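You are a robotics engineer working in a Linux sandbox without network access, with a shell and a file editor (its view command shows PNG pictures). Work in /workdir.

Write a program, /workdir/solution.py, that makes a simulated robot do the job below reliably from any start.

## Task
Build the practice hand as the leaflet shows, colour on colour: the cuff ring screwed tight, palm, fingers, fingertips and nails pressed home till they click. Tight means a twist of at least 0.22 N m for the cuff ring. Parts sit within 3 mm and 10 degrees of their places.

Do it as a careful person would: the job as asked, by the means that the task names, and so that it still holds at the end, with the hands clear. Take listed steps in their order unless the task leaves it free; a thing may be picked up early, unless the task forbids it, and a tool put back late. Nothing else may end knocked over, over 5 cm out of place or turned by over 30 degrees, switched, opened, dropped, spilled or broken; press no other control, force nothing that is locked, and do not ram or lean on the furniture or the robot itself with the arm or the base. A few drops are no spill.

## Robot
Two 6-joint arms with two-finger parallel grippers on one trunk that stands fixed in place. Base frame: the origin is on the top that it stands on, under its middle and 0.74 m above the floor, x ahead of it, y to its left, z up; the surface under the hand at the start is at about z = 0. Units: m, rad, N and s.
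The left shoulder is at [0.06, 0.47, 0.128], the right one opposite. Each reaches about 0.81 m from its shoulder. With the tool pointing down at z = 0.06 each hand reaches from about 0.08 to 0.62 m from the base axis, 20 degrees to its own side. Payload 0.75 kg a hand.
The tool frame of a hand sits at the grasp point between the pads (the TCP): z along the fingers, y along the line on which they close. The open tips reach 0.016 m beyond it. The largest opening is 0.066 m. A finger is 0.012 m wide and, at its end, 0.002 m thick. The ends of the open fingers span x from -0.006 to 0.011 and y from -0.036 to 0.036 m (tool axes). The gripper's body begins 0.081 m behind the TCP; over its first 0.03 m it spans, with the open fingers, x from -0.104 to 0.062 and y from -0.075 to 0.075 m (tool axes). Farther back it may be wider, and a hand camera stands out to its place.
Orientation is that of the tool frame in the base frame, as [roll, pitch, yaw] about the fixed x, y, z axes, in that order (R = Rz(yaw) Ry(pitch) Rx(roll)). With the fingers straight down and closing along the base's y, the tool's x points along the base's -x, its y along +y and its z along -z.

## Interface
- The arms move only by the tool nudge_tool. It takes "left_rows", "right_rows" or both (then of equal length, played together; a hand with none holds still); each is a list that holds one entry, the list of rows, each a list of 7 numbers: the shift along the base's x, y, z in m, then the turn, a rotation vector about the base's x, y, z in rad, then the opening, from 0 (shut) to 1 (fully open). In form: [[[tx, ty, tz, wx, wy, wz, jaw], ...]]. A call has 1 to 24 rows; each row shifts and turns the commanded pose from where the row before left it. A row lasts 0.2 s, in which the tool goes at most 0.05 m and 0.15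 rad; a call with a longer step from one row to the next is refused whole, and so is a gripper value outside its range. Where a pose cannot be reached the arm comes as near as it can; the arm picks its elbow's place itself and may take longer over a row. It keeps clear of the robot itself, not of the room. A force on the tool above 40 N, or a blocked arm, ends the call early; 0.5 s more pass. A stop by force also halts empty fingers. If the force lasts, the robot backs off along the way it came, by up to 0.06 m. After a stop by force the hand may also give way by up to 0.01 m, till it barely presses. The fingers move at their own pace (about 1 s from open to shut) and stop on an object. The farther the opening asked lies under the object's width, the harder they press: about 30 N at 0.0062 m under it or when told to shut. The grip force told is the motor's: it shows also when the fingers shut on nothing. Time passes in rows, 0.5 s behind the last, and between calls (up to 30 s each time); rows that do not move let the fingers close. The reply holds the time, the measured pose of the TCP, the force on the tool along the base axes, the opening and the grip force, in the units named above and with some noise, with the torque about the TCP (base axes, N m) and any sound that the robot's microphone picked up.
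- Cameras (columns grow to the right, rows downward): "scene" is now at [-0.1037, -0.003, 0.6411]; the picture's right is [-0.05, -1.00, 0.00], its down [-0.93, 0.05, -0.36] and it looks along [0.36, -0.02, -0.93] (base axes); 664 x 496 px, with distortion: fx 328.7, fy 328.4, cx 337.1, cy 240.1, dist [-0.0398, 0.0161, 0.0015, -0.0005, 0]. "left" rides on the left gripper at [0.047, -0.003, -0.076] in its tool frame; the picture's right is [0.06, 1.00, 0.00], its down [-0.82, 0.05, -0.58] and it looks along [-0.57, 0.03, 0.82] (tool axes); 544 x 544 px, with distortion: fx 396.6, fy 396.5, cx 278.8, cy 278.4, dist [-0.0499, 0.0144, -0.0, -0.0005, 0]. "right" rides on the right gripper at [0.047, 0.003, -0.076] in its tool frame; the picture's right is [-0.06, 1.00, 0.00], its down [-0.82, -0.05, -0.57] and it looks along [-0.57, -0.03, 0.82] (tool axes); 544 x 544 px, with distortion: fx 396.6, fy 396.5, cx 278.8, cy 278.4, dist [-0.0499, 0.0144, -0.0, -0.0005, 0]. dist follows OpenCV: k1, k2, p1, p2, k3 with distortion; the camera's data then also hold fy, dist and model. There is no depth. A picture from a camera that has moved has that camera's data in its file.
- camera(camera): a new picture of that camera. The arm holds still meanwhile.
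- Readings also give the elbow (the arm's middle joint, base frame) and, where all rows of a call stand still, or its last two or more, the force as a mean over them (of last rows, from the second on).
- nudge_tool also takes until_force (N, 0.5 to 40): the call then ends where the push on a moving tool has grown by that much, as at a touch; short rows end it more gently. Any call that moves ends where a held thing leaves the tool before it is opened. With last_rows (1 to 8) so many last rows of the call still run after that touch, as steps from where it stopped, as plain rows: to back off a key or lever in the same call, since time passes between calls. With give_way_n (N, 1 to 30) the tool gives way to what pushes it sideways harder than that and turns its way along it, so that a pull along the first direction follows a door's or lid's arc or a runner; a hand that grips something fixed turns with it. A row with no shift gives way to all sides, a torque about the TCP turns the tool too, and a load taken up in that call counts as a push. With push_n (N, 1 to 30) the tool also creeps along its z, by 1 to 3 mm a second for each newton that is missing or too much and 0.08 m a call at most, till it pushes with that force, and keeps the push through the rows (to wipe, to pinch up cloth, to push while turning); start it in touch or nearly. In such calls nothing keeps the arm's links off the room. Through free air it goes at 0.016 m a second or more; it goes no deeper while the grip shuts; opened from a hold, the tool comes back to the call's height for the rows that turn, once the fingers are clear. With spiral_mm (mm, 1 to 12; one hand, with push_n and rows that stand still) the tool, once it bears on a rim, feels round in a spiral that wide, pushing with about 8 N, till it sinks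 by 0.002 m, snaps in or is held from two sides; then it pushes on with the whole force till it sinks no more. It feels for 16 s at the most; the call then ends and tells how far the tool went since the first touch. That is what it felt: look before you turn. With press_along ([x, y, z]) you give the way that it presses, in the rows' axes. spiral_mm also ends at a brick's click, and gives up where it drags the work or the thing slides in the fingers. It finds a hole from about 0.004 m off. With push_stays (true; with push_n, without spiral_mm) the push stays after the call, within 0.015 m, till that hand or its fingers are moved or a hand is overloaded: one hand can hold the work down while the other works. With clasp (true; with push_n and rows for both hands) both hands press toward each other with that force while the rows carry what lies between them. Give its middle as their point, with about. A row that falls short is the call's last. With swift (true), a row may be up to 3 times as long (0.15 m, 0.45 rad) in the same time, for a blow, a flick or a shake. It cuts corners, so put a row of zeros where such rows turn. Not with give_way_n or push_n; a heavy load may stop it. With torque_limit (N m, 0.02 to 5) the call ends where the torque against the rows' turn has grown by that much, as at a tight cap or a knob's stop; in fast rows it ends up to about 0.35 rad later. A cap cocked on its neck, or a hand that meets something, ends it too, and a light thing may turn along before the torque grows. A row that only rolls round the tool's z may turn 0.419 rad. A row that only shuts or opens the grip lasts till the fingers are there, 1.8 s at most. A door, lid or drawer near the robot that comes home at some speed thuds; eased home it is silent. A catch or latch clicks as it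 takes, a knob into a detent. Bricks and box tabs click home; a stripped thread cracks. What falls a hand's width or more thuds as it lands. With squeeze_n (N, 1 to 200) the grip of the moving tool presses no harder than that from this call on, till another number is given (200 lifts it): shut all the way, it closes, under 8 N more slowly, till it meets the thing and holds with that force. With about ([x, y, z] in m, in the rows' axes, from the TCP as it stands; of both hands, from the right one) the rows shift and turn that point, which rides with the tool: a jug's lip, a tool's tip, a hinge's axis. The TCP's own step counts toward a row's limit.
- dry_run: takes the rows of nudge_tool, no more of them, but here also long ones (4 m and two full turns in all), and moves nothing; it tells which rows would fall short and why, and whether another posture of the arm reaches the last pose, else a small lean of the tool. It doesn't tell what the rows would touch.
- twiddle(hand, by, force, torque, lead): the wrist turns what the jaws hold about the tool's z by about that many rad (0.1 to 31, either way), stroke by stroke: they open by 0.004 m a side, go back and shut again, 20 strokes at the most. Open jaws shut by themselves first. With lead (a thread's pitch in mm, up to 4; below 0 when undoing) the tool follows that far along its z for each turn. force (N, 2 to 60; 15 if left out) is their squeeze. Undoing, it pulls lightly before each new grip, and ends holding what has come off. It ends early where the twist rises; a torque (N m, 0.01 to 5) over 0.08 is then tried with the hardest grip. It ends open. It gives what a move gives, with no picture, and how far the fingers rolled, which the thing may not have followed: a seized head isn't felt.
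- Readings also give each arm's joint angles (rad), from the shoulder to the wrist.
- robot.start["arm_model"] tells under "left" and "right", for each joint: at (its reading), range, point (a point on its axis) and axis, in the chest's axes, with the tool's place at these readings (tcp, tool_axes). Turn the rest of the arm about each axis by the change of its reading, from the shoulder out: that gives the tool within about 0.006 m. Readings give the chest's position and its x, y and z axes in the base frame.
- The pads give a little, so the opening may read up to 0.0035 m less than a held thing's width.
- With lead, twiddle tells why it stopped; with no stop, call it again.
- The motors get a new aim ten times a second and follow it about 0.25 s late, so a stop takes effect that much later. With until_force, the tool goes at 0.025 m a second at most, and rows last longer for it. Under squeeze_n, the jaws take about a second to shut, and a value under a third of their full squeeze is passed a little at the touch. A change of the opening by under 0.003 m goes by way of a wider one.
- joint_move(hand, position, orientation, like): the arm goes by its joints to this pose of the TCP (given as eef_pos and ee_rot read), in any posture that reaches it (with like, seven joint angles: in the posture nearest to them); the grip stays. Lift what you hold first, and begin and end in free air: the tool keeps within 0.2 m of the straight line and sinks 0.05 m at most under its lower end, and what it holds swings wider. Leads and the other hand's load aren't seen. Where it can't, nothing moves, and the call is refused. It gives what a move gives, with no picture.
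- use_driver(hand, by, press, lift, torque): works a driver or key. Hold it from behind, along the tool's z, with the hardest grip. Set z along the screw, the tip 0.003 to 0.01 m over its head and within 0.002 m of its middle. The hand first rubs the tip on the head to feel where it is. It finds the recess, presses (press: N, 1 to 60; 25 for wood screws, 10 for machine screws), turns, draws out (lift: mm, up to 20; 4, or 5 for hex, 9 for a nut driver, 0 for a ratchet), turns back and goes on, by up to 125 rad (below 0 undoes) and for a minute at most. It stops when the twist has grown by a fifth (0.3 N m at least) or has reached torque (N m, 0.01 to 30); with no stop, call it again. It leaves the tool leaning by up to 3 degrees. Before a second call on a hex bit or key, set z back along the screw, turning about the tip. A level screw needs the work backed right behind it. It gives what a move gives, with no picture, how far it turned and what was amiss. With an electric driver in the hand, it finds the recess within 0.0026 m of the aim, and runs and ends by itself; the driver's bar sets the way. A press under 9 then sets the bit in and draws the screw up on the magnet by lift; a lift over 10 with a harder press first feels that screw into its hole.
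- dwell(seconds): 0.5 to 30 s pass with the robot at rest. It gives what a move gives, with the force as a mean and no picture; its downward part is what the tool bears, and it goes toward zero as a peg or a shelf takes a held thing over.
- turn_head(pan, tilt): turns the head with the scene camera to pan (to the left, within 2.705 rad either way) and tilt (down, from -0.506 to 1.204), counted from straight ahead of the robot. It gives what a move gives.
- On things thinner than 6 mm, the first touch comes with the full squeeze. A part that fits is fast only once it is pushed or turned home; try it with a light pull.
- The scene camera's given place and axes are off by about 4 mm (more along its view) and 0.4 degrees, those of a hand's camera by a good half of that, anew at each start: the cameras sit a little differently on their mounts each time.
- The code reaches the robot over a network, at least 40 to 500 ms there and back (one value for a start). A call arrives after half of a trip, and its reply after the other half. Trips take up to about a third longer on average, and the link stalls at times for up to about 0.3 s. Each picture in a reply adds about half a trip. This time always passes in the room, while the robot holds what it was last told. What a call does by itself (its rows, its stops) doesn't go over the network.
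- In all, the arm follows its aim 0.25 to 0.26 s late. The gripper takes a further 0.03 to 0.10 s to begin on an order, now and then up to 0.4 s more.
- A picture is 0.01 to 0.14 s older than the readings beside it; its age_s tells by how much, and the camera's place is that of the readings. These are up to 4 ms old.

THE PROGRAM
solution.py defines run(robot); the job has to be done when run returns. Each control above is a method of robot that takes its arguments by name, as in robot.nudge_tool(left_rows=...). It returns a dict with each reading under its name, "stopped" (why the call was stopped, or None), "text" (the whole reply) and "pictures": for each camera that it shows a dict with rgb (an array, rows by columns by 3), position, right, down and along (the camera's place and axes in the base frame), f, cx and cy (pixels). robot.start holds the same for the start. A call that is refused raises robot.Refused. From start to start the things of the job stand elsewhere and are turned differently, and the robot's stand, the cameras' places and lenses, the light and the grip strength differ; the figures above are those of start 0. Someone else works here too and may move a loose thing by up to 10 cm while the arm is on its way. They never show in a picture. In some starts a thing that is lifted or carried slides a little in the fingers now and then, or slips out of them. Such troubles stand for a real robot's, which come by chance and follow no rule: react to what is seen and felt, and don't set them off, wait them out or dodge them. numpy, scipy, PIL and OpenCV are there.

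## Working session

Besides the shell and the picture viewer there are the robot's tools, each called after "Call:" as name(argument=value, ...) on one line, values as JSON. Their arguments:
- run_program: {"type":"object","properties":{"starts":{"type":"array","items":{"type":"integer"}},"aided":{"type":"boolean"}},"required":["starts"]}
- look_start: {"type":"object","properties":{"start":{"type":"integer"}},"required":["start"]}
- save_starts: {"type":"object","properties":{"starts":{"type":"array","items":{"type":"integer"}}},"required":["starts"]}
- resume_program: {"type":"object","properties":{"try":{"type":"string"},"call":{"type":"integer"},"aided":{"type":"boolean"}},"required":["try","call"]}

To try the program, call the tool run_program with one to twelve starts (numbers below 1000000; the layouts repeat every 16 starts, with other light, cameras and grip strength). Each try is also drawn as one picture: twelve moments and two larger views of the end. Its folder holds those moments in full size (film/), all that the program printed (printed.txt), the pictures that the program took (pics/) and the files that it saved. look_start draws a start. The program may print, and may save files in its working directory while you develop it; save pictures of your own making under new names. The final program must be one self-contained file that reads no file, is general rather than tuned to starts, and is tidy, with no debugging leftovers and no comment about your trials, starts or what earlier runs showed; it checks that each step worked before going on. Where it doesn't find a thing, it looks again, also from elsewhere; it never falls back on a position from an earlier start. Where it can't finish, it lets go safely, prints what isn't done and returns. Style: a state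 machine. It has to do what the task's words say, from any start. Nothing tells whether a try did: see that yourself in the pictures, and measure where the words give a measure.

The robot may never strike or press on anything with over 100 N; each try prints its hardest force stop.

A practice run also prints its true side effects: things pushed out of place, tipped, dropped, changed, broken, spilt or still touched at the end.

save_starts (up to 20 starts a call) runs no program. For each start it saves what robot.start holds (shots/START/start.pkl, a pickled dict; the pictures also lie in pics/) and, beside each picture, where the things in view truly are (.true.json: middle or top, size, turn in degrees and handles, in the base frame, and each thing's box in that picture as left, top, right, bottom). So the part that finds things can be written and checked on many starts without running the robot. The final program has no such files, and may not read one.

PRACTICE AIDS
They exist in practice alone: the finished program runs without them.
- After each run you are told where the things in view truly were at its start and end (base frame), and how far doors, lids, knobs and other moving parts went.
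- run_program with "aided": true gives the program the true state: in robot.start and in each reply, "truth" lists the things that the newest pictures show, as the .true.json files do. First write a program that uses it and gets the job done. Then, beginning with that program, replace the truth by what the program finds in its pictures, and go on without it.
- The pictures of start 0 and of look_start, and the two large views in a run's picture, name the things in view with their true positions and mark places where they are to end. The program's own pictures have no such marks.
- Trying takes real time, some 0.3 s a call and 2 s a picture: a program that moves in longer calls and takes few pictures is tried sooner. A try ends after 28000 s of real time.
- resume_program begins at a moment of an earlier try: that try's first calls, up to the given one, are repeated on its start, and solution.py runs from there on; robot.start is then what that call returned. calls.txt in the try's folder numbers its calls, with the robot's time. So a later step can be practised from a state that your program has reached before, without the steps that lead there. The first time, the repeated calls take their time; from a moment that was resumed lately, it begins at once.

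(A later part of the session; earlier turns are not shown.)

```bash
cd /workdir; cat src/d_arm.py
```

```text
# ---------------------------------------------------------------- the arms

UPPER_ARM = np.array([0.05955, 0.0, 0.3])
FOREARM, HAND = 0.3, 0.2
LOWEST = np.array([-3.05, -1.81, 0.04, -3.05, 0.15, -3.05])
HIGHEST = np.array([3.05, 1.22, 3.1, 3.05, 2.199, 3.05])
STIFFNESS = np.array([43.0, 265.0, 227.0, 10.0, 37.0, 10.4])       # N m per rad
SAG = np.array([0.0, 2.23, 2.12, 12.0, 8.8, 0.0]) * DEG            # per metre that the hand's weight has as a lever
SLACK = np.array([0.31, 0.04, 0.02, 0.1, 0.08, 0.32]) * DEG        # what a joint's friction holds back without load
OPENING = 0.066
DOWN = np.diag([-1.0, 1.0, -1.0])


class Trouble(Exception):
    """A step did not go as planned."""


class Unreachable(Trouble):
    """No way leads there."""


def links(shoulder, q):
    """The tool's pose, and a point on each joint's axis and that axis."""
    waist = rot_z(q[..., 0])
    upper = waist @ rot_y(q[..., 1])
    fore = upper @ rot_y(q[..., 2]) @ rot_z(q[..., 3])
    tool = fore @ rot_y(q[..., 4]) @ rot_z(q[..., 5])
    elbow = shoulder + upper @ UPPER_ARM
    wrist = elbow + FOREARM * fore[..., 2]
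    root = shoulder + 0 * elbow
    return (pose(wrist + HAND * tool[..., 2], tool), np.stack([root, root, elbow, wrist, wrist, wrist], -2),
            np.stack([waist[..., 2], waist[..., 1], waist[..., 1], fore[..., 2], fore[..., 1], tool[..., 2]], -2))


def jacobian(shoulder, q, point):
    _, points, axes = links(shoulder, q)
    return np.r_[np.cross(axes, point - points).T, axes.T]


def joints_for(shoulder, T):
    """The joint angles for one pose or many; NaN where the arm is too short."""
    R = T[..., :3, :3]
    w = T[..., :3, 3] - HAND * R[..., 2] - shoulder
    waist, out = np.arctan2(w[..., 1], w[..., 0]), np.hypot(w[..., 0], w[..., 1])
    upper, crook = norm(UPPER_ARM), np.arctan2(UPPER_ARM[0], UPPER_ARM[2])
    c = ((w * w).sum(-1) - upper ** 2 - FOREARM ** 2) / (2 * upper * FOREARM)
    bend = np.arccos(np.where(np.abs(c) < 1, c, np.nan))
    lift = np.arctan2(out, w[..., 2]) - np.arctan2(FOREARM * np.sin(bend), upper + FOREARM * np.cos(bend))
    cw, sw, cp, sp = np.cos(waist), np.sin(waist), np.cos(lift + bend), np.sin(lift + bend)
    x, y, z = (np.einsum("...i,...ij->...j", np.stack(axis, -1), R)
               for axis in ((cw * cp, sw * cp, -sp), (-sw, cw, 0 * cw), (cw * sp, sw * sp, cp)))
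    return np.stack([waist, lift - crook, bend + crook, np.arctan2(y[..., 2], x[..., 2]),
                     np.arccos(np.clip(z[..., 2], -1, 1)), np.arctan2(z[..., 1], -z[..., 0])], -1)


def lag_of(q):
    """How far the command must lead the joints against the arm's weight, and how much more against friction."""
    T, points, _ = links(np.zeros(3), q)
    sag = SAG * jacobian(np.zeros(3), q, points[3] + 0.03 * T[:3, 2])[2]
    return sag, SLACK + 0.64 * np.abs(sag)


def leeway(q):
    """How far the joints are from their limits, a stretched elbow counting as one."""
    return np.nan_to_num(np.minimum(np.minimum(q - LOWEST, HIGHEST - q).min(-1), q[..., 2] - 0.5), nan=-9)


class Belief:
    """The joint covariance of all that is estimated. Each owner holds its own mean and can shift it."""

    def __init__(self):
        self.slots, self.P = {}, np.zeros((0, 0))

    def reset(self, owner, spread):
        if owner not in self.slots:
            self.slots[owner] = slice(len(self.P), len(self.P) + len(spread))
            self.P = np.pad(self.P, (0, len(spread)))
        self.fade(owner, np.zeros(len(spread)), spread)

    def drop(self, owner):
        slot = self.slots.pop(owner)
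        self.P = np.delete(np.delete(self.P, slot, 0), slot, 1)
        size = slot.stop - slot.start
        self.slots = {other: s if s.start < slot.start else slice(s.start - size, s.stop - size)
                      for other, s in self.slots.items()}

    def fade(self, owner, keep, spread):
        slot = self.slots[owner]
        self.P[slot] *= keep[:, None]
        self.P[:, slot] *= keep
        self.P[slot, slot] += covariance(spread)

    def loosen(self, owner, spread):
        self.fade(owner, np.ones(len(spread)), spread)

    def spread(self, owner):
        return np.sqrt(np.diag(self.P)[self.slots[owner]])

    def map(self, owners):
        """How the owners' poses follow from the state."""
        G = np.zeros((6 * len(owners), len(self.P)))
        for k, owner in enumerate(owners):
            G[6 * k:6 * k + 6, self.slots[owner]] = owner.sway()
        return G

    def learn(self, G, prior, step, posterior):
        gain = np.linalg.solve(prior, G @ self.P).T
        self.P -= gain @ (prior - posterior) @ gain.T
        self.P = (self.P + self.P.T) / 2
        change = gain @ step
        for owner, slot in self.slots.items():
            owner.shift(change[slot])


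def covariance(spread):
    spread = np.asarray(spread, float)
    return np.diag(spread ** 2) if spread.ndim == 1 else spread


class Ears:
    """Counts the clicks of parts going home and the pops of parts coming loose."""

    def __init__(self):
        self.clicks = self.pops = 0

    @property
    def holding(self):
        return self.clicks - self.pops

    def listen(self, reply):
        for heard in re.findall(r"heard: (.*)", reply["text"]):
            self.clicks += len(re.findall(r"\b(snap|click)", heard))
            self.pops += len(re.findall(r"\bpop", heard))
        return reply


class Arm:
    """One arm. T is the true pose of its jaws: the readings, with the errors learnt so far."""

    PLAY = 0.12 * DEG

    def __init__(self, robot, side, belief, ears):
        self.robot, self.side, self.belief, self.ears = robot, side, belief, ears
        start = robot.start
        self.shoulder = np.array(start["chest position"]) + start["arm_model"][side]["point"][1]
        self.unlearn()
        self.bias, self.jaw, self.held, self.q, self.aim = np.zeros(6), 1.0, None, None, None
        self.jaws, self.refusals = Body(None, np.eye(4), self), []
        self.take(start)
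        self.eye = inv(self.told) @ camera_pose(start["pictures"][side])

    def unlearn(self):
        self.offsets, self.play, self.flange = np.zeros(6), np.zeros(6), pose([0.0016, 0.0009, 0.001])
        self.belief.reset(self, np.r_[np.array([1.5, 1, 1, 3.5, 2, 3]) * DEG, [self.PLAY] * 6,
                                      [1.2 * MM] * 3, [0.25 * DEG] * 3])

    @property
    def place(self):
        return self.T

    def chain(self):
        return [self]

    def shift(self, step):
        self.offsets, self.play = self.offsets + step[:6], self.play + step[6:12]
        self.flange = nudged(self.flange, step[12:])
        self.T = self.pose_at(self.q)

    def sway(self):
        J = jacobian(self.shoulder, self.q + self.offsets, self.T[:3, 3])
        return np.c_[J, J, np.kron(np.eye(2), self.T[:3, :3])]

    def pose_at(self, q):
        return links(self.shoulder, q + self.offsets + self.play)[0] @ self.flange

    def joints_at(self, T):
        """The joint readings at which the jaws truly have this pose."""
        return joints_for(self.shoulder, T @ inv(self.flange)) - self.offsets - self.play

    def take(self, reply):
        self.reply = reply
        self.force, self.torque = np.array(reply[self.side + "_wrist_force"]), np.array(reply[self.side + "_torque"])
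        self.width = reply[self.side + "_grip_width"]
        self.jaws.shape = jaws_shape(self.width)
        turn = Rotation.from_euler("xyz", reply[self.side + "_ee_rot"]).as_matrix()
        self.is_at(pose(reply[self.side + "_eef_pos"], turn))

    def is_at(self, told):
        self.told = told
        q = joints_for(self.shoulder, told)
        if np.isnan(q).any():
            q = self.q
        if self.q is not None:
            keep = np.exp(-np.abs(q - self.q).max() / 0.15 - 0.01)
            self.play = self.play * keep
            self.belief.fade(self, np.r_[np.ones(6), [keep] * 6, np.ones(6)],
                             np.r_[[0.02 * DEG * (1 - keep)] * 6, [self.PLAY * np.sqrt(1 - keep ** 2)] * 6, np.zeros(6)])
        self.q = q
        self.T = self.pose_at(q)

    def call(self, tool, **arguments):
        self.take(self.ears.listen(getattr(self.robot, tool)(**arguments)))

    def sync(self):
        """Sets the command to a known pose: the one at which the arm stays where it is."""
        self.aim, self.bias = self.q + lag_of(self.q)[0], np.zeros(6)
        T = links(self.shoulder, self.aim)[0]
        try:
            self.call("joint_move", hand=self.side, position=T[:3, 3].tolist(),
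                      orientation=Rotation.from_matrix(T[:3, :3]).as_euler("xyz").tolist(),
                      like=self.reply[self.side + "_joint angles"])
        except self.robot.Refused:
            pass

    def send(self, rows, **options):
        """False if the torque limit ended the rows; any other stop is trouble."""
        for k in range(0, len(rows), 24):
            self.call("nudge_tool", **{self.side + "_rows": [np.array(rows[k:k + 24]).tolist()]}, **options)
            stop, text = self.reply["stopped"], self.reply["text"]
            if stop or "would meet" in text:
                self.aim = self.q.copy()
                if "now the measured one" not in text:
                    self.sync()
                if not stop:
                    self.refusals.append(self.q)
                    raise Unreachable(f"the {self.side} arm would meet the robot")
                if "torque" not in stop:
                    raise Trouble(f"the {self.side} arm was stopped: {stop}")
                return False
        return True

    def command(self, aims, jaw=None, pace=1.0, rest=0, **options):
        """Takes the command through these joint angles."""
        self.jaw = self.jaw if jaw is None else jaw
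        rows = []
        for a, b in zip([self.aim] + list(aims), aims):
            count = 1
            while True:
                poses = links(self.shoulder, np.linspace(a, b, count + 1))[0]
                steps = np.array([gap(B, A) for A, B in zip(poses, poses[1:])])
                over = max(norm(steps[:, :3]).max() / 0.047, norm(steps[:, 3:]).max() / 0.143,
                           np.abs(b - a).max() / count / 0.2) / pace
                if over <= 1:
                    break
                count = int(np.ceil(count * over))
            rows += [np.r_[step, self.jaw] for step in steps]
        self.aim = np.array(aims[-1])
        return self.send(rows + [np.r_[np.zeros(6), self.jaw]] * rest, **options)

    def follow(self, path, free=True, **options):
        """Takes the joints through these readings, with the command ahead of their friction and sag.
        What error is left after moves through free air, as from a load, is learnt as a bias."""
        sag, slack = lag_of(self.q)
        aims, lead = [], np.clip((self.aim - self.q - sag - self.bias) / slack, -1, 1)
        for last, q in zip([self.q] + list(path), path):
            way, (sag, slack) = np.clip((q - last) / (0.12 * DEG), -1, 1), lag_of(q)
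            lead = lead + np.abs(way) * (np.sign(way) - lead)
            aims.append(q + sag + self.bias + lead * slack)
        self.command(aims, **options)
        if free and np.abs(self.q - q).max() < 1.5 * DEG:
            self.bias = self.bias + 0.25 * (q - self.q) * (np.abs(way) == 1)

    def line(self, T, pitch=0.02):
        """Joint readings along the straight way to T."""
        step = gap(T, self.T)
        count = int(np.ceil(max(norm(step[:3]) / pitch, norm(step[3:]) / (5 * pitch), 1)))
        return [self.joints_at(nudged(self.T, step * k / count)) for k in range(1, count + 1)]

    def go(self, T, pitch=0.02, **options):
        path = self.line(T, pitch)
        if leeway(np.array(path)).min() < -0.1:
            raise Unreachable(f"the {self.side} arm is at the end of a joint")
        self.follow(path, **options)

    def settle(self, T, point, tolerance, tries):
        """Repeats a move till this point of the tool is at its place. False if it stays far off."""
        def error():
            return norm((carry(T, point) - carry(self.T, point)) * (1, 1, 0.4))

        for _ in range(tries):
            if error() > tolerance:
                self.go(T)
        return error() < 0.0025

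    def give(self, point, force):
        """How far each soft joint gives under a force at the point."""
        return jacobian(self.shoulder, self.q, point)[:3].T @ force / STIFFNESS

    def push(self, point, force):
        self.command([self.aim + self.give(point, force)])

    def relax(self, bearing=0.0):
        """Takes all force off the tool, but for so many newtons downward."""
        self.command([self.q + lag_of(self.q)[0] + self.bias + self.give(self.T[:3, 3], -bearing * UP)])

    def roll(self, angle, sink=0.0, **options):
        """Turns the last joint alone (clockwise, looking along the fingers), going down a little."""
        aim = joints_for(self.shoulder, shifted(links(self.shoulder, self.aim)[0], -sink * UP))
        return self.command([np.r_[aim[:5], self.aim[5] + angle]], **options)

    def grip(self, width):
        self.jaw = min(width / OPENING, 1.0)
        self.send([np.r_[np.zeros(6), self.jaw]] * 2)

    def picture(self):
        reply = self.ears.listen(self.robot.camera(camera=self.side))
        return View(reply["pictures"][self.side], self, self.eye)
```

```bash
cd /workdir; cat src/e_world.py src/h_find.py
```

```text
# ---------------------------------------------------------------- what is where

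# Spreads of a pose: three of its place, three of its turn.
STANDING = np.array([0.006, 0.006, 0.0002, 0.15 * DEG, 0.15 * DEG, 4 * DEG])
LYING = np.array([0.006, 0.006, 0.0012, 5 * DEG, 5 * DEG, 5 * DEG])
SEATED = np.array([0.0002, 0.0002, 0.0002, 0.3 * DEG, 0.3 * DEG, 1.5 * DEG])
CAMERA_ERROR = np.array([0.0001] * 3 + [0.05 * DEG] * 3)
GOOD_MATCH = 0.5
STEPS = [["wrist"], ["ring"], ["palm"]] + [[f"{colour} {kind}" for colour in COLOURS] for kind in ("finger", "tip", "nail")]
PARTS = [name for step in STEPS for name in step]
CLICKING = PARTS[2:]


@lru_cache(None)
def shape_of(name, covered=()):
    colour, _, kind = name.rpartition(" ")
    if kind == "leaflet":
        return leaflet_shape()
    if kind == "board":
        return board_shape(colour == "nail")
    if colour:
        return dict(finger=finger_shape, tip=tip_shape, nail=nail_shape)[kind](colour, covered)
    return dict(base=base_shape, wrist=wrist_shape, ring=ring_shape, palm=palm_shape)[kind](covered)


def seat_of(name):
    """The part that this one goes on, and its pose there."""
    colour, _, kind = name.rpartition(" ")
    if kind == "wrist":
        return "base", pose([0, 0, DIM["base"][3] * MM])
    if kind == "ring":
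        return "base", pose([0, 0, 0.019])
    if kind == "palm":
        return "wrist", pose(np.array([-0.65, 0, DIM["wrist"][8] + 0.25]) * MM)
    if kind == "finger":
        x, z, _ = DIM[colour + " stub"]
        return "palm", pose(np.array([x, 0, z + 0.2]) * MM)
    if kind == "tip":
        x, z = DIM[colour + " finger"][2:]
        return colour + " finger", pose(np.array([x, 0, z]) * MM)
    _, _, z, _, _, y = DIM[colour + " tip"]
    return colour + " tip", pose(np.array([0, -y, z]) * MM)


def slot_of(k):
    """The pose of a nail in one of the board's slots."""
    pitch, row, top = DIM["nail board"]
    return pose(np.array([(k - 2) * pitch, row, top]) * MM)


class Thing(Body):
    def __init__(self, name, T=None, on=None):
        super().__init__(shape_of(name), T, on)
        self.name = name
        self.colour, _, self.kind = name.rpartition(" ")

    @staticmethod
    def sway():
        return np.eye(6)

    @property
    def least_match(self):
        """The jaws shade what they hold."""
        return 0.42 if isinstance(self.on, Arm) else 0.6 if self.kind == "base" else GOOD_MATCH

    def shows(self, view, bodies):
        """Whether the last fit has found it. The gloss on a nail blurs its edges, so there its colour counts too."""
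        hue = 0.4 * coverage(view, bodies, self, PAINT[self.colour]) if self.kind == "nail" else 0
        return self.seen >= 8 and self.match + hue >= self.least_match


class Head:
    """The scene camera. T is its true pose, as far as the things found with the hands' cameras tell."""

    def __init__(self, robot):
        self.robot, self.T = robot, camera_pose(robot.start["pictures"]["scene"])

    @property
    def place(self):
        return self.T

    def picture(self):
        return View(self.robot.camera(camera="scene")["pictures"]["scene"], self, np.eye(4))


class World:
    """The things found so far. The arms also keep clear of strangers (posts where something stands that is not
    known yet) and of ghosts (the places on the hand of parts that have gone missing from there)."""

    def __init__(self, robot):
        self.robot, self.belief, self.ears, self.things, self.strangers = robot, Belief(), Ears(), {}, []
        self.arms, self.head = [Arm(robot, side, self.belief, self.ears) for side in ("left", "right")], Head(robot)
        self.table, self.base_home, self.ghosts = None, None, {}

    def __getitem__(self, name):
        return self.things[name]

    def put(self, name, T, spread, on=None):
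        thing = self.things.setdefault(name, Thing(name))
        thing.T, thing.on = T, on
        self.ghosts.pop(name, None)
        self.belief.reset(thing, spread)
        self.dress()
        return thing

    def forget(self, thing):
        self.ghosts.update({other.name: blocks_of(other.shape, other.place) for other in self.riders(thing)
                            if thing.name in PARTS and self.is_seated(thing.name)})
        for other in self.riders(thing):
            del self.things[other.name]
            self.belief.drop(other)
        self.dress()

    def riders(self, thing):
        """The thing and all that is on it."""
        return [other for other in self.things.values() if thing in other.chain()]

    def dress(self):
        """Leaves out of each shape the pegs and tabs that are hidden in another thing."""
        for thing in self.things.values():
            hidden = [other.name for other in self.things.values() if other.on is thing]
            thing.shape = shape_of(thing.name, tuple(hidden + ["tab"] * (thing.kind == "nail" and isinstance(thing.on, Thing))))

    def is_seated(self, name):
        return name in self.things and getattr(self[name].on, "name", None) == seat_of(name)[0]

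    @property
    def clicks_owed(self):
        """How many of the parts that have been put on are not clicked home, by what was heard."""
        return sum(map(self.is_seated, CLICKING)) - self.ears.holding

    def is_fast(self, thing):
        """Whether the thing is part of the hand and nothing of that has been heard to come loose."""
        return thing.name in PARTS and self.is_seated(thing.name) and self.is_seated("palm") and self.clicks_owed <= 0

    def find_jaws(self, arm):
        """Measures where the camera sits between the jaws."""
        view = arm.picture()
        fit(view, [arm.jaws], [arm, arm.jaws], covariance([1e-6] * 6 + [0.002] * 3 + [0.004] * 3), (14, 10, 6, 4, 3, 2))
        if arm.jaws.match > 0.3:
            arm.eye = inv(arm.jaws.T) @ arm.eye
        arm.jaws.T, arm.jaws.mute = np.eye(4), True

    def in_sight(self, view, farthest=0.45):
        seen = []
        for thing in self.things.values():
            x = carry(inv(view.T), thing.middle)
            radius = norm(thing.shape.high - thing.shape.low) / 2
            if np.abs(x[:2]).max() < radius + 0.72 * x[2] + 0.02 and norm(x) < farthest + radius:
                seen.append(thing)
        return seen

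    def backdrop(self, view, leave_out=()):
        """What the view shows, as bodies that only hide others."""
        bodies = [thing for thing in self.in_sight(view) if thing not in leave_out] + [view.carrier.jaws]
        for body in bodies:
            body.mute = True
        return bodies

    def look(self, view, subjects=(), alone=False):
        """Learns from a hand's picture, or alone from the subjects and what is joined to them.
        False, with nothing learnt, if a subject does not show as it should."""
        arm, bodies, roots = view.carrier, self.backdrop(view), [subject.chain()[-1] for subject in subjects]
        things = [thing for thing in bodies[:-1] if not alone or thing.chain()[-1] in roots]
        if any(subject not in things for subject in subjects):
            return False
        loose = [arm] + [t for t in self.things.values() if any(t in thing.chain() for thing in things)]
        G = self.belief.map(loose)
        prior = G @ self.belief.P @ G.T + covariance(np.r_[CAMERA_ERROR, np.full(len(G) - 6, 1e-5)])
        starts = [thing.T for thing in loose]
        for subject in subjects:
            subject.mute = False
        left = line_up(view, bodies, loose, prior, subjects)
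        reach = min(2.5 * max((blur(view, loose, left, subject) for subject in subjects), default=0), 24)
        if reach > 9:
            _, left = fit(view, bodies, loose, prior, (reach, 0.7 * reach, 0.5 * reach), starts)
        for thing in things:
            in_other_hand = isinstance(thing.chain()[-1], Arm) and thing.chain()[-1] is not arm
            thing.mute = thing not in subjects and (
                thing.kind == "leaflet" or in_other_hand or blur(view, loose, left, thing) > 7)
        fit(view, bodies, loose, prior, (8, 5, 3), starts)
        for thing in things:
            thing.mute = thing not in subjects and thing.match < GOOD_MATCH
        step, posterior = fit(view, bodies, loose, prior, (2.5, 2), starts)
        shows = [subject.shows(view, bodies) for subject in subjects]
        for thing, T in zip(loose, starts):
            thing.T = T
        if not all(shows):
            return False
        self.belief.learn(G, prior, step, posterior)
        return True

    def doubt(self, thing, other):
        """The things that carry these two, their covariance, and how the one's origin moves against the other."""
        loose = list(dict.fromkeys(thing.chain() + other.chain()))
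        G = self.belief.map(loose)
        moved = np.array([[(t in thing.chain()) - (t in other.chain())] for t in loose])
        return G, G @ self.belief.P @ G.T + 1e-12 * np.eye(len(G)), sway_of(loose, thing.place[None, :3, 3], moved)[0]

    def touch(self, thing, other, error, spread):
        """Learns from a touch that the thing is lower against the other than thought, by so much."""
        G, prior, J = self.doubt(thing, other)
        gain = prior @ J[2] / (J[2] @ prior @ J[2] + spread ** 2)
        self.belief.learn(G, prior, -gain * error, prior - np.outer(gain, J[2] @ prior))


def pixel_sway(view, loose, thing, point):
    """How a point of the thing moves in the picture as the loose things do."""
    uv = view.project(np.r_[[point], point + 1e-4 * np.eye(3)])
    moved = np.array([[(other in thing.chain()) - (k == 0)] for k, other in enumerate(loose)])
    return (uv[1:] - uv[0]).T / 1e-4 @ sway_of(loose, point[None], moved)[0, :3]


def widest(J, prior):
    return np.sqrt(np.linalg.eigvalsh(J @ prior @ J.T)[-1])


def blur(view, loose, prior, thing):
    """By how many pixels the ends of the thing may be off."""
    ends = carry(thing.place, thing.shape.middle + np.outer((-0.4, 0.4), thing.shape.high - thing.shape.low))
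    return max(widest(pixel_sway(view, loose, thing, end), prior) for end in ends)


def line_up(view, bodies, loose, prior, subjects):
    """A first, coarse step: each subject that may be far off is slid onto its colours. Gives the doubt left."""
    starts, step = [thing.T for thing in loose], np.zeros(len(prior))
    for subject in subjects:
        J = pixel_sway(view, loose, subject, subject.middle)
        if widest(J, prior) > 3.5:
            shift, score = slide(view, bodies, [subject], int(min(3 * widest(J, prior) + 4, 90)))
            if score > 0.35:
                gain = prior @ J.T @ np.linalg.inv(J @ prior @ J.T + 2.0 ** 2 * np.eye(2))
                step, prior = step + gain @ shift, prior - gain @ J @ prior
                for k, thing in enumerate(loose):
                    thing.T = nudged(starts[k], step[6 * k:6 * k + 6])
    return prior
# ---------------------------------------------------------------- finding things

# The leaflet's dark prints: middle and half sizes (mm, from the middle of its lower edge), and darkness.
PRINTS = [(107, 46, 34, 34, 1.0), (-154, 217, 46, 21, 0.9), (-102, 50, 14, 30, 0.6), (-101, 19, 17, 8, 1.0),
          (-88, 287, 115, 10, 0.55), (50, 198, 38, 13, 0.5), (50, 231, 19, 11, 0.6), (-52, 193, 28, 9, 0.45),
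          (-52, 226, 11, 14, 0.5), (152, 234, 14, 14, 0.5), (154, 195, 17, 8, 0.45)]


def find_leaflet(view):
    """The leaflet's pose, and how well its prints match there."""
    wide, high, lean = DIM["leaflet"]
    pitch = 8
    x, z = np.meshgrid(np.arange(-26, 27) * pitch, np.arange(pitch, high, pitch))
    dark = sum(d * ramp(1 - np.hypot((x - x0) / a, (z - z0) / b), pitch / b) for x0, z0, a, b, d in PRINTS)
    pattern = cv2.GaussianBlur(-dark.astype(np.float32), (0, 0), 0.8)
    K = np.array([[view.f[0], 0, view.centre[0]], [0, view.f[1], view.centre[1]], [0, 0, 1]])
    grey = view.rgb.mean(-1) + 20
    grey = grey / cv2.morphologyEx(grey, cv2.MORPH_CLOSE, np.ones((41, 41), np.uint8))
    grey = cv2.undistort(cv2.GaussianBlur(grey - 1, (0, 0), 2), K, view.dist)

    def match(facing, distance):
        T = pose(-distance * level(facing), rot_z(facing + np.pi / 2) @ rot_x(-lean * DEG))
        strip = (inv(view.T) @ T)[:3][:, (0, 2, 3)] @ np.array([[pitch, 0, -100 * pitch], [0, pitch, pitch], [0, 0, 1000]])
        seen = cv2.warpPerspective(grey, K @ strip, (201, len(z)), flags=cv2.INTER_LINEAR | cv2.WARP_INVERSE_MAP)
        scores = cv2.matchTemplate(seen, pattern, cv2.TM_CCOEFF_NORMED)[0]
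        return float(scores.max()), facing, distance, T @ pose([(scores.argmax() - 74) * pitch * MM, 0, 0])

    best = max((match(a, d) for a in np.arange(0, 360, 4) * DEG for d in np.arange(0.0, 0.7, 0.012)), key=lambda m: m[0])
    best = max((match(best[1] + a, best[2] + d) for a in np.arange(-4, 5) * DEG for d in np.arange(-6, 7) * 0.003),
               key=lambda m: m[0])
    return best[3], best[0]


CELL = 0.002
GROUND = np.stack(np.meshgrid(np.arange(-0.12, 0.62, CELL), np.arange(-0.62, 0.62, CELL), indexing="ij"), -1)


def from_above(view, image, z):
    points = np.concatenate([GROUND, np.full(GROUND.shape[:2] + (1,), z)], -1)
    uv = view.project(points.reshape(-1, 3)).reshape(GROUND.shape).astype(np.float32)
    return cv2.remap(image.astype(np.float32), uv, None, cv2.INTER_LINEAR)


def find_slabs(view, world):
    """The poses of the base and of the two boards: dark shapes on the pale table, clear of the robot's feet."""
    dark = 2 * from_above(view, view.mask(DARK), 0.011) - 1
    for T, _, radius in furniture(world)[2:]:
        dark[norm(GROUND - T[:2, 3]) < 0.88 * radius] = -0.2
    patch = np.stack(np.meshgrid(*[np.arange(-78, 79) * CELL] * 2, indexing="ij"), -1)
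    found = []
    for half, radius in [(np.array(DIM["board"][:2]) * MM / 2, 0)] * 2 + [(np.zeros(2), DIM["base"][0] * MM)]:
        def gap_to(points, turn):
            return outside(*np.moveaxis(np.abs(points @ rot_z(turn)[:2, :2]) - half, -1, 0)) - radius

        best = (-9,)
        for turn in np.arange(0, 180, 180 if radius else 4) * DEG:
            d = gap_to(patch, turn)
            inside, around = (d < 0) & (d > -0.03), (d > 0.002) & (d < 0.014)
            pattern = (inside / inside.sum() - around / around.sum()).astype(np.float32)
            scores = cv2.filter2D(dark, -1, pattern, borderType=cv2.BORDER_CONSTANT) / 2
            at = np.unravel_index(scores.argmax(), scores.shape)
            best = max(best, (scores[at], turn, at))
        score, turn, at = best
        dark[gap_to(GROUND - GROUND[at], turn) < 0.002] = -1
        found.append((pose([*GROUND[at], 0], rot_z(turn)), score))
    return found


def tell_boards(view, poses):
    """The poses of the nail board and the finger board; the first is the one that has a side without pegs."""
    specks = cv2.morphologyEx(view.rgb.min(-1), cv2.MORPH_TOPHAT, np.ones((11, 11), np.uint8))
    specks = cv2.dilate(specks, np.ones((5, 5), np.uint8))
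    pitch, row = DIM["finger board"]
    pegs = np.array([(k * pitch, row, 14) for k in range(-2, 3)]) * MM

    def dotted(T):
        u, v = np.clip(view.project(carry(T, pegs)), 0, view.size - 1).round().astype(int).T
        return np.median(specks[v, u])

    options = [(a @ pose(turn=rot_z(turn)), b) for a, b in (poses, poses[::-1]) for turn in (0, np.pi)]
    return min(options, key=lambda option: dotted(option[0]))


Blob = namedtuple("Blob", "pixels size length point")


def painted(view, things):
    """Where these things cover the picture."""
    return Drawing(view, things).ranks > 0 if things else np.zeros(view.size[::-1], bool)


def find_blobs(view, known):
    """Colourful patches on the table that no known thing explains: with their sizes in metres."""
    _, strength, light = traits(view.rgb)
    thin = cv2.morphologyEx(light, cv2.MORPH_BLACKHAT, np.ones((9, 9), np.uint8)) > 0.25
    mask = (view.mask(SKIN) > 0.5) | (strength > np.where(thin, 0.16, 0.28)) & (light > 0.06)
    explained = cv2.dilate(painted(view, known).astype(np.uint8), np.ones((5, 5), np.uint8))
    mask = cv2.morphologyEx((mask & (explained == 0)).astype(np.uint8), cv2.MORPH_OPEN, np.ones((2, 2), np.uint8))
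    count, labels, stats, middles = cv2.connectedComponentsWithStats(mask)
    blobs = []
    for k in np.nonzero(stats[1:, 4] >= 12)[0] + 1:
        point = view.on_plane(middles[k], 0.02)[0]
        grain = carry(inv(view.T), point)[2] / view.f[0]
        size = np.sqrt(stats[k, 4]) * grain
        if 0.008 < size < 0.12 and -0.1 < point[0] < 0.58 and abs(point[1]) < 0.52:
            blob = (labels == k).astype(np.uint8)
            around = cv2.dilate(blob, np.ones((13, 13), np.uint8)) > cv2.dilate(blob, np.ones((5, 5), np.uint8))
            if np.percentile(strength[around], 65) < 0.55 * np.median(strength[blob > 0]):
                pixels = np.argwhere(blob)[:, ::-1].astype(np.int32)
                blobs.append(Blob(pixels, size, 2 * cv2.minEnclosingCircle(pixels)[1] * grain, point))
    return blobs


Guess = namedtuple("Guess", "score name T evidence")
SPINS = np.arange(8) * 45 * DEG
SMALLEST = dict(wrist=0.027, ring=0.009, palm=0.045, finger=0.012, tip=0.012, nail=0.008)    # of a part's blob


@lru_cache(None)
def rests_of(name):
    """The turns in which a part can rest, by kind of rest; those of one kind look nearly alike."""
    shape, kind = shape_of(name), kind_of(name)
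    facets = ConvexHull(shape.points).equations

    def lying(side):
        way = level(side)
        reach = -(facets[:, :3] @ shape.middle + facets[:, 3]) / np.maximum(facets[:, :3] @ way, 1e-6)
        up = -facets[reach.argmin(), :3]
        across = np.cross(up, UP) / norm(np.cross(up, UP))
        return np.array([np.cross(across, up), across, up])

    headings = rot_z(np.arange(0, 360, 15) * DEG)
    if kind == "ring":
        return [[np.eye(3)]]
    if kind == "base":
        return [list(rot_z(SPINS))]
    if kind in ("palm", "nail"):
        flat = [[turn @ lying(side)] for side in (-np.pi / 2, np.pi / 2) for turn in headings]
        return flat + [[turn] for turn in headings if kind == "palm"]
    rolls = [lying(side) for side in SPINS]
    return [list(rot_z(SPINS))] + [[turn @ roll for roll in rolls] for turn in headings]


def ground_under(world, point):
    """The height of the board, of the base's plate or of the table."""
    for name in ("nail board", "finger board", "base"):
        if name in world.things:
            block = world[name].shape.blocks[0]
            x, y = np.abs(carry(inv(world[name].place), point)[:2]) - block[3:5] + block[6]
            if outside(x, y) < block[6]:
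                return 2 * block[5]
    return 0.0


def resting(world, view, shape, turn, pixel):
    """The pose in which a part so turned rests with its middle behind this pixel."""
    high = -((shape.points - shape.middle) @ turn[2]).min()
    ground = ground_under(world, view.on_plane(pixel, high + DIM["board"][2] * MM)[0])
    return pose(view.on_plane(pixel, high + ground)[0] - turn @ shape.middle, turn)


def overlap(view, bodies, body):
    """How well the body's colours cover the same in the picture, and stop at its outline."""
    drawing = Drawing(view, bodies)
    owner, stuff = drawing.body[drawing.ranks], drawing.stuff[drawing.ranks]
    own = owner == bodies.index(body)
    near = (cv2.dilate(own.astype(np.uint8), np.ones((25, 25), np.uint8)) > 0) & (own | (stuff != SKIN)) & (stuff != JAW)
    shares = []
    for kinds in ((SKIN,), (RED, YELLOW, GREEN, BLUE, PURPLE), (GOLD,)):
        drawn = {kind: (own & (stuff == kind))[near] for kind in kinds}
        pairs = [(is_kind, view.mask(kind)[near]) for kind, is_kind in drawn.items() if is_kind.any()]
        if pairs:
            shares.append(sum(seen[is_kind].sum() for is_kind, seen in pairs)
                          / sum(np.maximum(is_kind, seen).sum() for is_kind, seen in pairs))
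    return np.mean(shares) if shares else 0.0


def try_poses(view, around, name, poses, shape=None):
    """Fits a part to the picture from each of these poses."""
    guesses = []
    for T in poses:
        upright = tilt_of(T) < 0.2
        thing = Body(shape or shape_of(name), T)
        spread = [0.008, 0.008, 0.0015] + ([1 * DEG, 1 * DEG, 20 * DEG] if upright else [12 * DEG] * 3)
        fit(view, around + [thing], [view.carrier, thing], covariance([1e-6] * 6 + spread), (9, 6, 4, 3, 2, 2))
        score = thing.match * (thing.seen > 15)
        guesses.append(Guess(score + 0.3 * overlap(view, around + [thing], thing), name, thing.T,
                             (thing.match - 0.35) * thing.seen))
    return guesses


def recognise(world, view, around, blob, names):
    """Which of the named parts the blob is and how it rests, or None."""
    pixel, rough = blob.pixels.mean(0), []
    area = np.zeros(view.size[::-1], np.uint8)
    area[tuple(blob.pixels.T[::-1])] = 1
    area = cv2.dilate(area, np.ones((7, 7), np.uint8)) > 0
    for name in names:
        shape, (colour, _, kind) = shape_of(name), name.rpartition(" ")
        length = (shape.high - shape.low).max()
        mark = PAINT[colour] if colour else GOLD if kind == "ring" else SKIN
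        if blob.size < SMALLEST[kind] or blob.size > 1.7 * length or view.mask(mark)[area].sum() < 8:
            continue
        reach = int(25 + 0.5 * abs(length - blob.length) * np.sqrt(len(blob.pixels)) / blob.size)
        for turns in rests_of(name):
            thing = Body(shape, resting(world, view, shape, turns[0], pixel))
            shift, score = slide(view, around + [thing], [thing], min(reach, 100))
            rough.append((score, name, [resting(world, view, shape, turn, pixel + shift) for turn in turns]))
    rough.sort(key=lambda entry: -entry[0])
    tried = [entry for k, entry in enumerate(rough) if k < 3 or k < 60 and len(entry[2]) > 1 and tilt_of(entry[2][0]) < 0.2]
    guesses = [guess for score, name, poses in tried if score > 0.5 * rough[0][0]
               for guess in try_poses(view, around, name, poses)]
    return max(guesses, key=lambda guess: guess.score, default=None)


def respin(world, view, thing):
    """The thing's pose if the picture shows it turned about its own axis, else None."""
    middle = pose(thing.shape.middle * (1, 1, 0))
    poses = thing.place @ middle @ pose(turn=rot_z(SPINS)) @ inv(middle)
    guesses = try_poses(view, world.backdrop(view, [thing]), thing.name, poses, thing.shape)
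    as_thought = [guess.evidence for guess in guesses if norm(gap(guess.T, thing.place)[3:]) < 12 * DEG]
    best = max(guesses, key=lambda guess: guess.evidence)
    return best.T if best.evidence > max(as_thought + [10]) + 3 else None


def recheck(world, view, thing, spread):
    """Looks at a loose part whose spin may be mistaken. Whether it shows, and whether the spin was right."""
    shows, turned = world.look(view, [thing]), None
    if thing.kind in ("base", "wrist", "finger", "tip") and world.riders(thing) == [thing] and thing.on is None:
        turned = respin(world, view, thing)
    if turned is None or norm(carry(turned, thing.shape.middle) - thing.middle) > 0.01:
        return shows, True
    spin = heading((inv(thing.place) @ turned)[:3, 0])
    middle = pose(thing.shape.middle * (1, 1, 0))
    world.put(thing.name, thing.T @ middle @ pose(turn=rot_z(spin)) @ inv(middle), spread)
    return world.look(view, [thing]), False


# Spreads of a held part's pose, along and about the tool's axes.
GRIPPED = np.array([0.0006, 0.001, 0.0006, 2 * DEG, 2 * DEG, 2 * DEG])
CREPT = np.array([0.0005, 0.0001, 0.0005, 0.3 * DEG, 1.2 * DEG, 0.5 * DEG])
SLID = np.array([0.003, 0.0006, 0.003, 5 * DEG, 7 * DEG, 7 * DEG])
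PADS = np.array([PAD_MIDDLE, 0.0, 0.009])


def about_pads(T, spread):
    lever = np.eye(6)
    lever[:3, 3:] = np.cross(np.eye(3), T[:3, 3] - PADS).T
    return lever @ covariance(spread) @ lever.T


def slid_pose(world, view, thing):
    """The pose of a held part if it clearly sits otherwise in the jaws than thought, else None."""
    around, axis, across = world.backdrop(view, [thing]), thing.T[:3, 2], np.array([0.0, 1.0, 0.0])

    def tried(turn, spread, reaches):
        body = Body(thing.shape, pose(PADS, rot(turn * DEG)) @ pose(-PADS) @ thing.T, thing.on)
        loose, prior = [thing.on, body], block_diag(1e-12 * np.eye(6), about_pads(body.T, spread))
        starts = [thing.on.T, body.T]
        line_up(view, around + [body], loose, prior, [body])
        fit(view, around + [body], loose, prior, reaches, starts)
        return body.match * (body.seen > 8) - 0.005 * abs(gap(body.T, thing.T)[3:] @ axis) / DEG, body.T

    as_thought = tried(np.zeros(3), CREPT + GRIPPED / 2, (6, 4, 3, 2, 2))[0]
    if as_thought > 0.76:
        return None
    turns = [np.zeros(3)] + [way * turn for way in (-1, 1) for turn in (9 * np.cross(axis, across), 12 * axis)]
    turns += [way * angle * across for way in (-1, 1) for angle in (10, 20, 35, 50)[:2 if as_thought > 0.5 else 4]]
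    score, T = max((tried(turn, SLID, (14, 9, 6, 4, 3, 2, 2)) for turn in turns), key=lambda entry: entry[0])
    return T if score > max(as_thought + 0.04, thing.least_match) else None
```

```bash
cd /workdir; cat src/f_space.py src/i_move.py
```

```text
# ---------------------------------------------------------------- keeping clear

PLENTY = 0.03           # room beyond this is not measured
WIDE_BERTH = 0.016      # the room kept while travelling
PARKED = np.array([0.0, -0.3, 1.5, 0.0, 1.8, 0.0])
TIGHTEST = -0.003       # the margins may be used up by this much where there is no other way


def packed(x0, x1, y0, y1, z0, z1, radius=16):
    """Balls (middle, radius) that fill a box."""
    axes = [np.linspace(a + 0.8 * radius, b - 0.8 * radius, int(np.ceil((b - a) / (1.7 * radius))))
            for a, b in ((x0, x1), (y0, y1), (z0, z1))]
    middles = np.stack(np.meshgrid(*axes), -1).reshape(-1, 3)
    return np.c_[middles, np.full(len(middles), radius)] * MM


GRIPPER = np.r_[packed(-30, 26, -75, 75, -111, -84), np.array([(52, 0, -83, 12)]) * MM,
                packed(-102, -50, -24, 24, -136, -88), packed(-60, -20, -20, 20, -150, -110, 24),
                np.array([(0, 0, z, 36) for z in (-130, -160, -195)]) * MM]


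def shut_jaw():
    table, points = np.array(DIM["jaw"]), []
    for z in (15.6, 10, 4, -3, -10, -19, -29, -40, -52, -66):
        x0, x1, inner, outer = (np.interp(-z, -table[:, 0], column) for column in table.T[1:])
        points += [(x, y, z) for x in (x0, (x0 + x1) / 2, x1) for y in (inner, outer)]
    return np.array(points) * MM


SHUT_JAW = shut_jaw()


def jaw_points(width):
    """Points all over both jaws, for one opening or many."""
    points = SHUT_JAW + np.asarray(width)[..., None, None] * (0, 0.5, 0)
    return np.concatenate([points, points * (1, -1, 1)], -2)


def limb_balls(joints):
    """Middles and radii of balls along the upper arm and the forearm."""
    shoulder, elbow, wrist = (joints[..., k, None, :] for k in (0, 2, 3))
    up, out = np.array([0.55, 0.75, 1.0])[:, None], np.arange(1, 8)[:, None] / 8
    return (np.concatenate([shoulder + up * (elbow - shoulder), elbow + out * (wrist - elbow)], -2),
            np.array([45, 45, 62, 50, 36, 36, 38, 40, 38, 40]) * MM)


def from_segment(points, a, b):
    t = np.clip(((points - a) * (b - a)).sum(-1) / ((b - a) ** 2).sum(-1), 0, 1)
    return norm(points - a - t[..., None] * (b - a))


def blocks_of(shape, T):
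    return [(T @ pose(block[:3]), block[3:6], block[6]) for block in shape.blocks]


def post(x, y, radius, low, high):
    return pose([x, y, (low + high) / 2]), (radius, radius, (high - low) / 2), radius


class Obstacles:
    """Blocks with rounded upright edges, each given by its pose, half sizes and that radius."""

    def __init__(self, blocks):
        T = np.array([block[0] for block in blocks])
        half, self.radius = np.array([block[1] for block in blocks]), np.array([block[2] for block in blocks])
        self.turn, self.core = T[:, :3, :3], half - self.radius[:, None] * (1, 1, 0)
        self.origin = np.einsum("ki,kij->kj", T[:, :3, 3], self.turn)
        extent = np.einsum("kij,kj->ki", np.abs(self.turn), half)
        self.low, self.high = T[:, :3, 3] - extent, T[:, :3, 3] + extent

    def room(self, points, radii, plenty=PLENTY):
        """For each set of balls, the least gap to a block."""
        reach = np.max(radii) + plenty
        near = (points.min(1)[:, None] - reach < self.high) & (points.max(1)[:, None] + reach > self.low)
        room, pairs = np.full(len(points), plenty), np.argwhere(near.all(-1))
        for start in range(0, len(pairs), 1000):
            n, k = pairs[start:start + 1000].T
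            x, y, z = np.moveaxis(np.abs(points[n] @ self.turn[k] - self.origin[k, None]) - self.core[k, None], -1, 0)
            flat = outside(x, y) - self.radius[k, None]
            np.minimum.at(room, n, (outside(flat, z) - radii).min(1))
        return room

    def hand_room(self, T, widths):
        room = self.room(carry(T, GRIPPER[:, :3]), GRIPPER[:, 3] + 0.004)
        for width in widths:
            room = np.minimum(room, self.room(carry(T, jaw_points(width)), 0.001))
        return room


def outside(a, b):
    return np.sqrt(np.maximum(a, 0) ** 2 + np.maximum(b, 0) ** 2) + np.minimum(np.maximum(a, b), 0)


def furniture(world):
    """The table, the camera's pole and the arms' feet, with the margin that the robot itself keeps."""
    blocks = [(pose([0.2, 0, -0.1]), (2, 2, 0.1), 0), (pose([-0.06, 0, 0.25], rot_y(-19 * DEG)), (0.034, 0.034, 0.42), 0.034),
              post(0, 0, 0.062, 0, 0.05), post(0.006, 0, 0.044, 0, 0.1)]
    for arm in world.arms:
        x, y, _ = arm.shoulder
        blocks += [post(x, y, 0.12, 0, 0.09), post(x, y, 0.085, 0, 0.175),
                   (pose([x - 0.12, y, 0.04]), (0.09, 0.085, 0.04), 0.01)]
    return blocks


class Space(Obstacles):
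    """The room that one arm has, with what it holds, among all but the things left out.
    Unless it is to move at once, the other arm will be parked by then."""

    def __init__(self, world, arm, leave_out=(), more=(), load=None, at_once=False):
        self.arm, self.load = arm, None
        blocks = furniture(world) + list(more) + world.strangers + sum(world.ghosts.values(), [])
        for thing in world.things.values():
            if thing not in leave_out and arm not in thing.chain():
                blocks += blocks_of(thing.shape, thing.place)
        for other in world.arms:
            if other is not arm:
                T, joints, _ = links(other.shoulder, other.q + other.offsets if at_once else PARKED)
                balls = np.r_[np.column_stack(limb_balls(joints)), np.c_[carry(T, GRIPPER[:, :3]), GRIPPER[:, 3]],
                              [np.r_[carry(T, (0, 0, -0.035)), 0.055]]]
                blocks += [post(x, y, r, z - r, z + r) for x, y, z, r in balls]
        super().__init__(blocks)
        if load is not None:
            points = carry(load.T, load.shape.points)
            self.load = points[np.unique(np.round(points / 0.008), axis=0, return_index=True)[1]]

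    def room_at(self, q, widths):
        """The room at each of these joint readings, with the jaws open by each of the widths."""
        arm = self.arm
        T, joints, _ = links(arm.shoulder, q + arm.offsets)
        T = T @ arm.flange
        middles, radii = limb_balls(joints)
        room = np.minimum(self.hand_room(T, widths), self.room(middles, radii + 0.004))
        if self.load is not None:
            room = np.minimum(room, self.room(carry(T, self.load), 0.001))
        balls, radii = carry(T, GRIPPER[:-3, :3]), GRIPPER[:-3, 3]
        shoulder, elbow, wrist = (joints[:, k, None] for k in (0, 2, 3))
        own = np.minimum(from_segment(balls, shoulder, elbow) - 0.045, from_segment(balls, elbow, wrist) - 0.036)
        return np.min([room, 3 * (own - radii).min(1)] + [sweep(q, refused) - 0.012 for refused in arm.refusals], 0)

    def strain(self, poses, widths):
        """How awkward each way is: it leads through the poses in the first axis. Infinite if there is none."""
        shape = poses[0].shape[:-2]
        widths = np.array([np.broadcast_to(width, shape).ravel() for width in widths])
        q = self.arm.joints_at(np.reshape(poses, (len(poses), -1, 4, 4)))
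        free = leeway(q).min(0)
        room = np.where((free > -0.02) & (np.ptp(q, axis=0).max(-1) < 1.2), PLENTY, -1)
        for stage in q:
            left = room > TIGHTEST
            if left.any():
                room[left] = np.minimum(room[left], self.room_at(stage[left], widths[:, left]))
        cost = (pinch(room) + 1.5 * np.clip(1 - free / 0.25, 0, 1) ** 2 + 12 * np.clip(0.75 - free / 0.08, 0, 1)
                + 0.4 * np.sin(np.nan_to_num(q[0, :, 3])) ** 2)
        return cost.reshape(shape)

    def free_roll(self, T):
        """The ends of the longest roll that the open hand can make at this pose, as joint readings, or None."""
        q = np.tile(self.arm.joints_at(T), (59, 1))
        q[:, 5] = np.linspace(-2.9, 2.9, len(q))
        if leeway(q).min() < 0.02:
            return None
        blocked = np.flatnonzero(np.r_[True, self.room_at(q, [OPENING]) < 0.003, True])
        k = np.diff(blocked).argmax()
        return q[[blocked[k], blocked[k + 1] - 2]] if np.diff(blocked)[k] > 6 else None

    def clear(self, a, b, width, ends=()):
        """Whether the way from a to b keeps a wide berth, or a narrower one near the tight ends."""
        q = np.linspace(a, b, int(sweep(a, b) / 0.014) + 2)
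        needed = np.full(len(q), WIDE_BERTH)
        for end, room in ends:
            needed = np.minimum(needed, room - 0.002 + 0.08 * sweep(q, end))
        return (self.room_at(q, [width]) >= needed).all()

    def way_out(self, q, width):
        """Joint readings along the best straight way from a tight place into the open, never getting tighter."""
        T, far = self.arm.pose_at(q), np.arange(0, 0.1, 0.005)
        ways = np.array([UP, UP - T[:3, 2], -T[:3, 2]] + [UP + 0.4 * level(a) for a in np.arange(6) * 60 * DEG])
        paths = self.arm.joints_at(shifted(T, far[:, None] * (ways / norm(ways)[:, None])[:, None]))
        room = self.room_at(np.nan_to_num(paths).reshape(-1, 6), [width]).reshape(len(ways), -1)
        room = np.minimum(room, 0.75 * WIDE_BERTH)
        fine = (room > room[:, :1] - 0.001) & (leeway(paths) > -0.05) & (np.abs(paths - q).max(-1) < 0.8)
        merit = np.where(np.cumprod(fine, 1), room - 0.03 * far, -1)
        way, end = np.unravel_index(merit.argmax(), merit.shape)
        return list(paths[way, end:0:-5][::-1])

    def route(self, start, goal, width):
        """Joint readings that lead from start to goal round everything, or None."""
        leaving, arriving = self.way_out(start, width), self.way_out(goal, width)[::-1] + [goal]
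        between = self.open_route(([start] + leaving)[-1], arriving[0], width)
        return between and leaving + between + arriving[1:]

    def open_route(self, start, goal, width):
        ends = list(zip((start, goal), self.room_at(np.array([start, goal]), [width])))
        if self.clear(start, goal, width, ends):
            return [goal]
        random, nodes = np.random.default_rng(0), []
        for q in (start, goal):
            T = self.arm.pose_at(q)
            nodes += [self.arm.joints_at(shifted(T, far * (share * UP - (1 - share) * T[:3, 2])))
                      for far in (0.03, 0.07, 0.12, 0.2) for share in (0, 0.5, 1)]
            nodes += [np.r_[q[0], lift, elbow, q[3:]] for lift, elbow in ((-0.5, 1.7), (-0.1, 1.2), (-0.8, 1.5))]
        for count in (30, 150):
            nodes = np.array(nodes)
            nodes = nodes[leeway(nodes) > 0]
            a, b = nodes[random.integers(len(nodes), size=(2, count))]
            nodes = np.r_[nodes, a + random.random((count, 6)) * (b - a) + random.normal(size=(count, 6)) * 0.12]
            nodes = nodes[leeway(nodes) > 0]
            path = self.search(np.r_[[start, goal], nodes[self.room_at(nodes, [width]) > 0.3 * WIDE_BERTH]], width, ends)
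            if path:
                return path
        return None

    def search(self, nodes, width, ends):
        """The shortest way from the first node to the second; links are checked only once they are wanted."""
        lengths, checked = sweep(nodes[:, None], nodes) + 0.08, set()
        for _ in range(250):
            before = dijkstra(lengths, indices=1, return_predecessors=True)[1]
            if before[0] < 0:
                break
            path = [0]
            while path[-1] != 1:
                path.append(before[path[-1]])
            for a, b in zip(path, path[1:]):
                if (a, b) not in checked and not self.clear(nodes[a], nodes[b], width, ends):
                    lengths[a, b] = lengths[b, a] = np.inf
                    break
                checked.add((a, b))
            else:
                return list(nodes[path[1:]])
        return None


def pinch(room):
    cost = 3 * np.clip(1 - room / 0.007, 0, 1) ** 2 + 0.4 * np.clip(1 - room / 0.02, 0, 1)
    return np.where(room > TIGHTEST, cost + 10 * np.minimum(room, 0) / TIGHTEST, np.inf)


def sweep(a, b):
    """Roughly how far the hand's farthest point goes between two sets of joint angles."""
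    return norm((a - b) * (0.55, 0.55, 0.45, 0.2, 0.22, 0.11))
# ---------------------------------------------------------------- getting about

SIGHT = np.array([-0.44, 0.0, 0.9])         # a line of sight between the open jaws, in the tool's frame


def travel(world, arm, goal, jaw=None):
    """Takes the arm round everything to these joint readings."""
    if leeway(goal) < -0.05:
        raise Unreachable(f"the {arm.side} arm does not reach there")
    width = arm.width if jaw is None else max(arm.width, jaw * OPENING)
    for _ in range(3):
        path = Space(world, arm, load=arm.held, at_once=True).route(arm.q, goal, width)
        if path is None:
            raise Unreachable(f"the {arm.side} arm finds no free way")
        arm.follow([q for q in path for _ in range(2)][:-1], jaw=jaw, pace=0.75)
        if np.abs(arm.q - goal).max() < 2.5 * DEG:
            return
        arm.sync()
    raise Trouble(f"the {arm.side} arm does not get where it should")


def is_parked(arm):
    return np.abs(arm.q - PARKED).max() < 0.1


def park(world, arm):
    if not is_parked(arm):
        travel(world, arm, PARKED)


def withdraw(world, arm):
    """Opens the jaws a little and takes them back from whatever they are at."""
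    if is_parked(arm):
        return
    arm.relax()
    arm.grip(loosened(arm.width))
    ways = [back_off(arm.T, 0.04), shifted(arm.T, 0.04 * UP), shifted(arm.T, -0.04 * arm.T[:3, 2])]
    strain = Space(world, arm, at_once=True).strain([np.array(ways)], [arm.width])
    if strain.min() < np.inf:
        arm.go(ways[strain.argmin()], pace=0.4)


def take_turn(world, arm):
    """One arm works at a time."""
    for other in world.arms:
        if other is not arm:
            park(world, other)


def viewpoint(world, point, distance, arms, shun=(), leave_out=()):
    """An arm and its joint readings for a clear look at the point, not from the bearings to be shunned."""
    bearing, lean, far = (a.ravel() for a in np.meshgrid(BEARINGS[::2], np.array([0, 10, 22, 35]) * DEG,
                                                         distance * np.array([1, 1.2, 1.5])))
    turn, best = leaning(bearing, lean), (np.inf, None, None)
    for arm in arms:
        space = Space(world, arm)
        eye = point - far[:, None] * (turn @ SIGHT)
        T = pose(eye - turn @ arm.eye[:3, 3], turn)
        q = arm.joints_at(T)
        cost = (space.strain([T, shifted(T, -0.015 * UP)], [OPENING]) + 3 * np.abs(lean - 10 * DEG)
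                + 5 * (far / distance - 1) + 0.8 * np.nan_to_num(sweep(q, arm.q)) + 1.5 * is_parked(arm))
        ray = np.linspace(np.broadcast_to(point, eye.shape), eye, 12, axis=1)[:, 2:]
        cost += 3 * (Space(world, arm, leave_out).room(ray, 0.012) < 0)
        for seen in shun:
            cost += 4 * np.clip(1 - np.abs(wrap(bearing - seen)) / (100 * DEG), 0, 1)
        if cost.min() < best[0]:
            best = cost.min(), arm, q[cost.argmin()]
    if best[1] is None:
        raise Unreachable("no arm can look there")
    return best[1:]


def look_at(world, point, distance, arms=None, shun=(), leave_out=()):
    shun = list(shun)
    for _ in range(3):
        arm, q = viewpoint(world, point, distance, arms or world.arms, shun, leave_out)
        try:
            take_turn(world, arm)
            travel(world, arm, q, jaw=1.0)
            return arm.picture()
        except Unreachable:
            shun.append(heading((arm.pose_at(q) @ arm.eye)[:3, 2]))
    raise Unreachable("no arm can look there")
```

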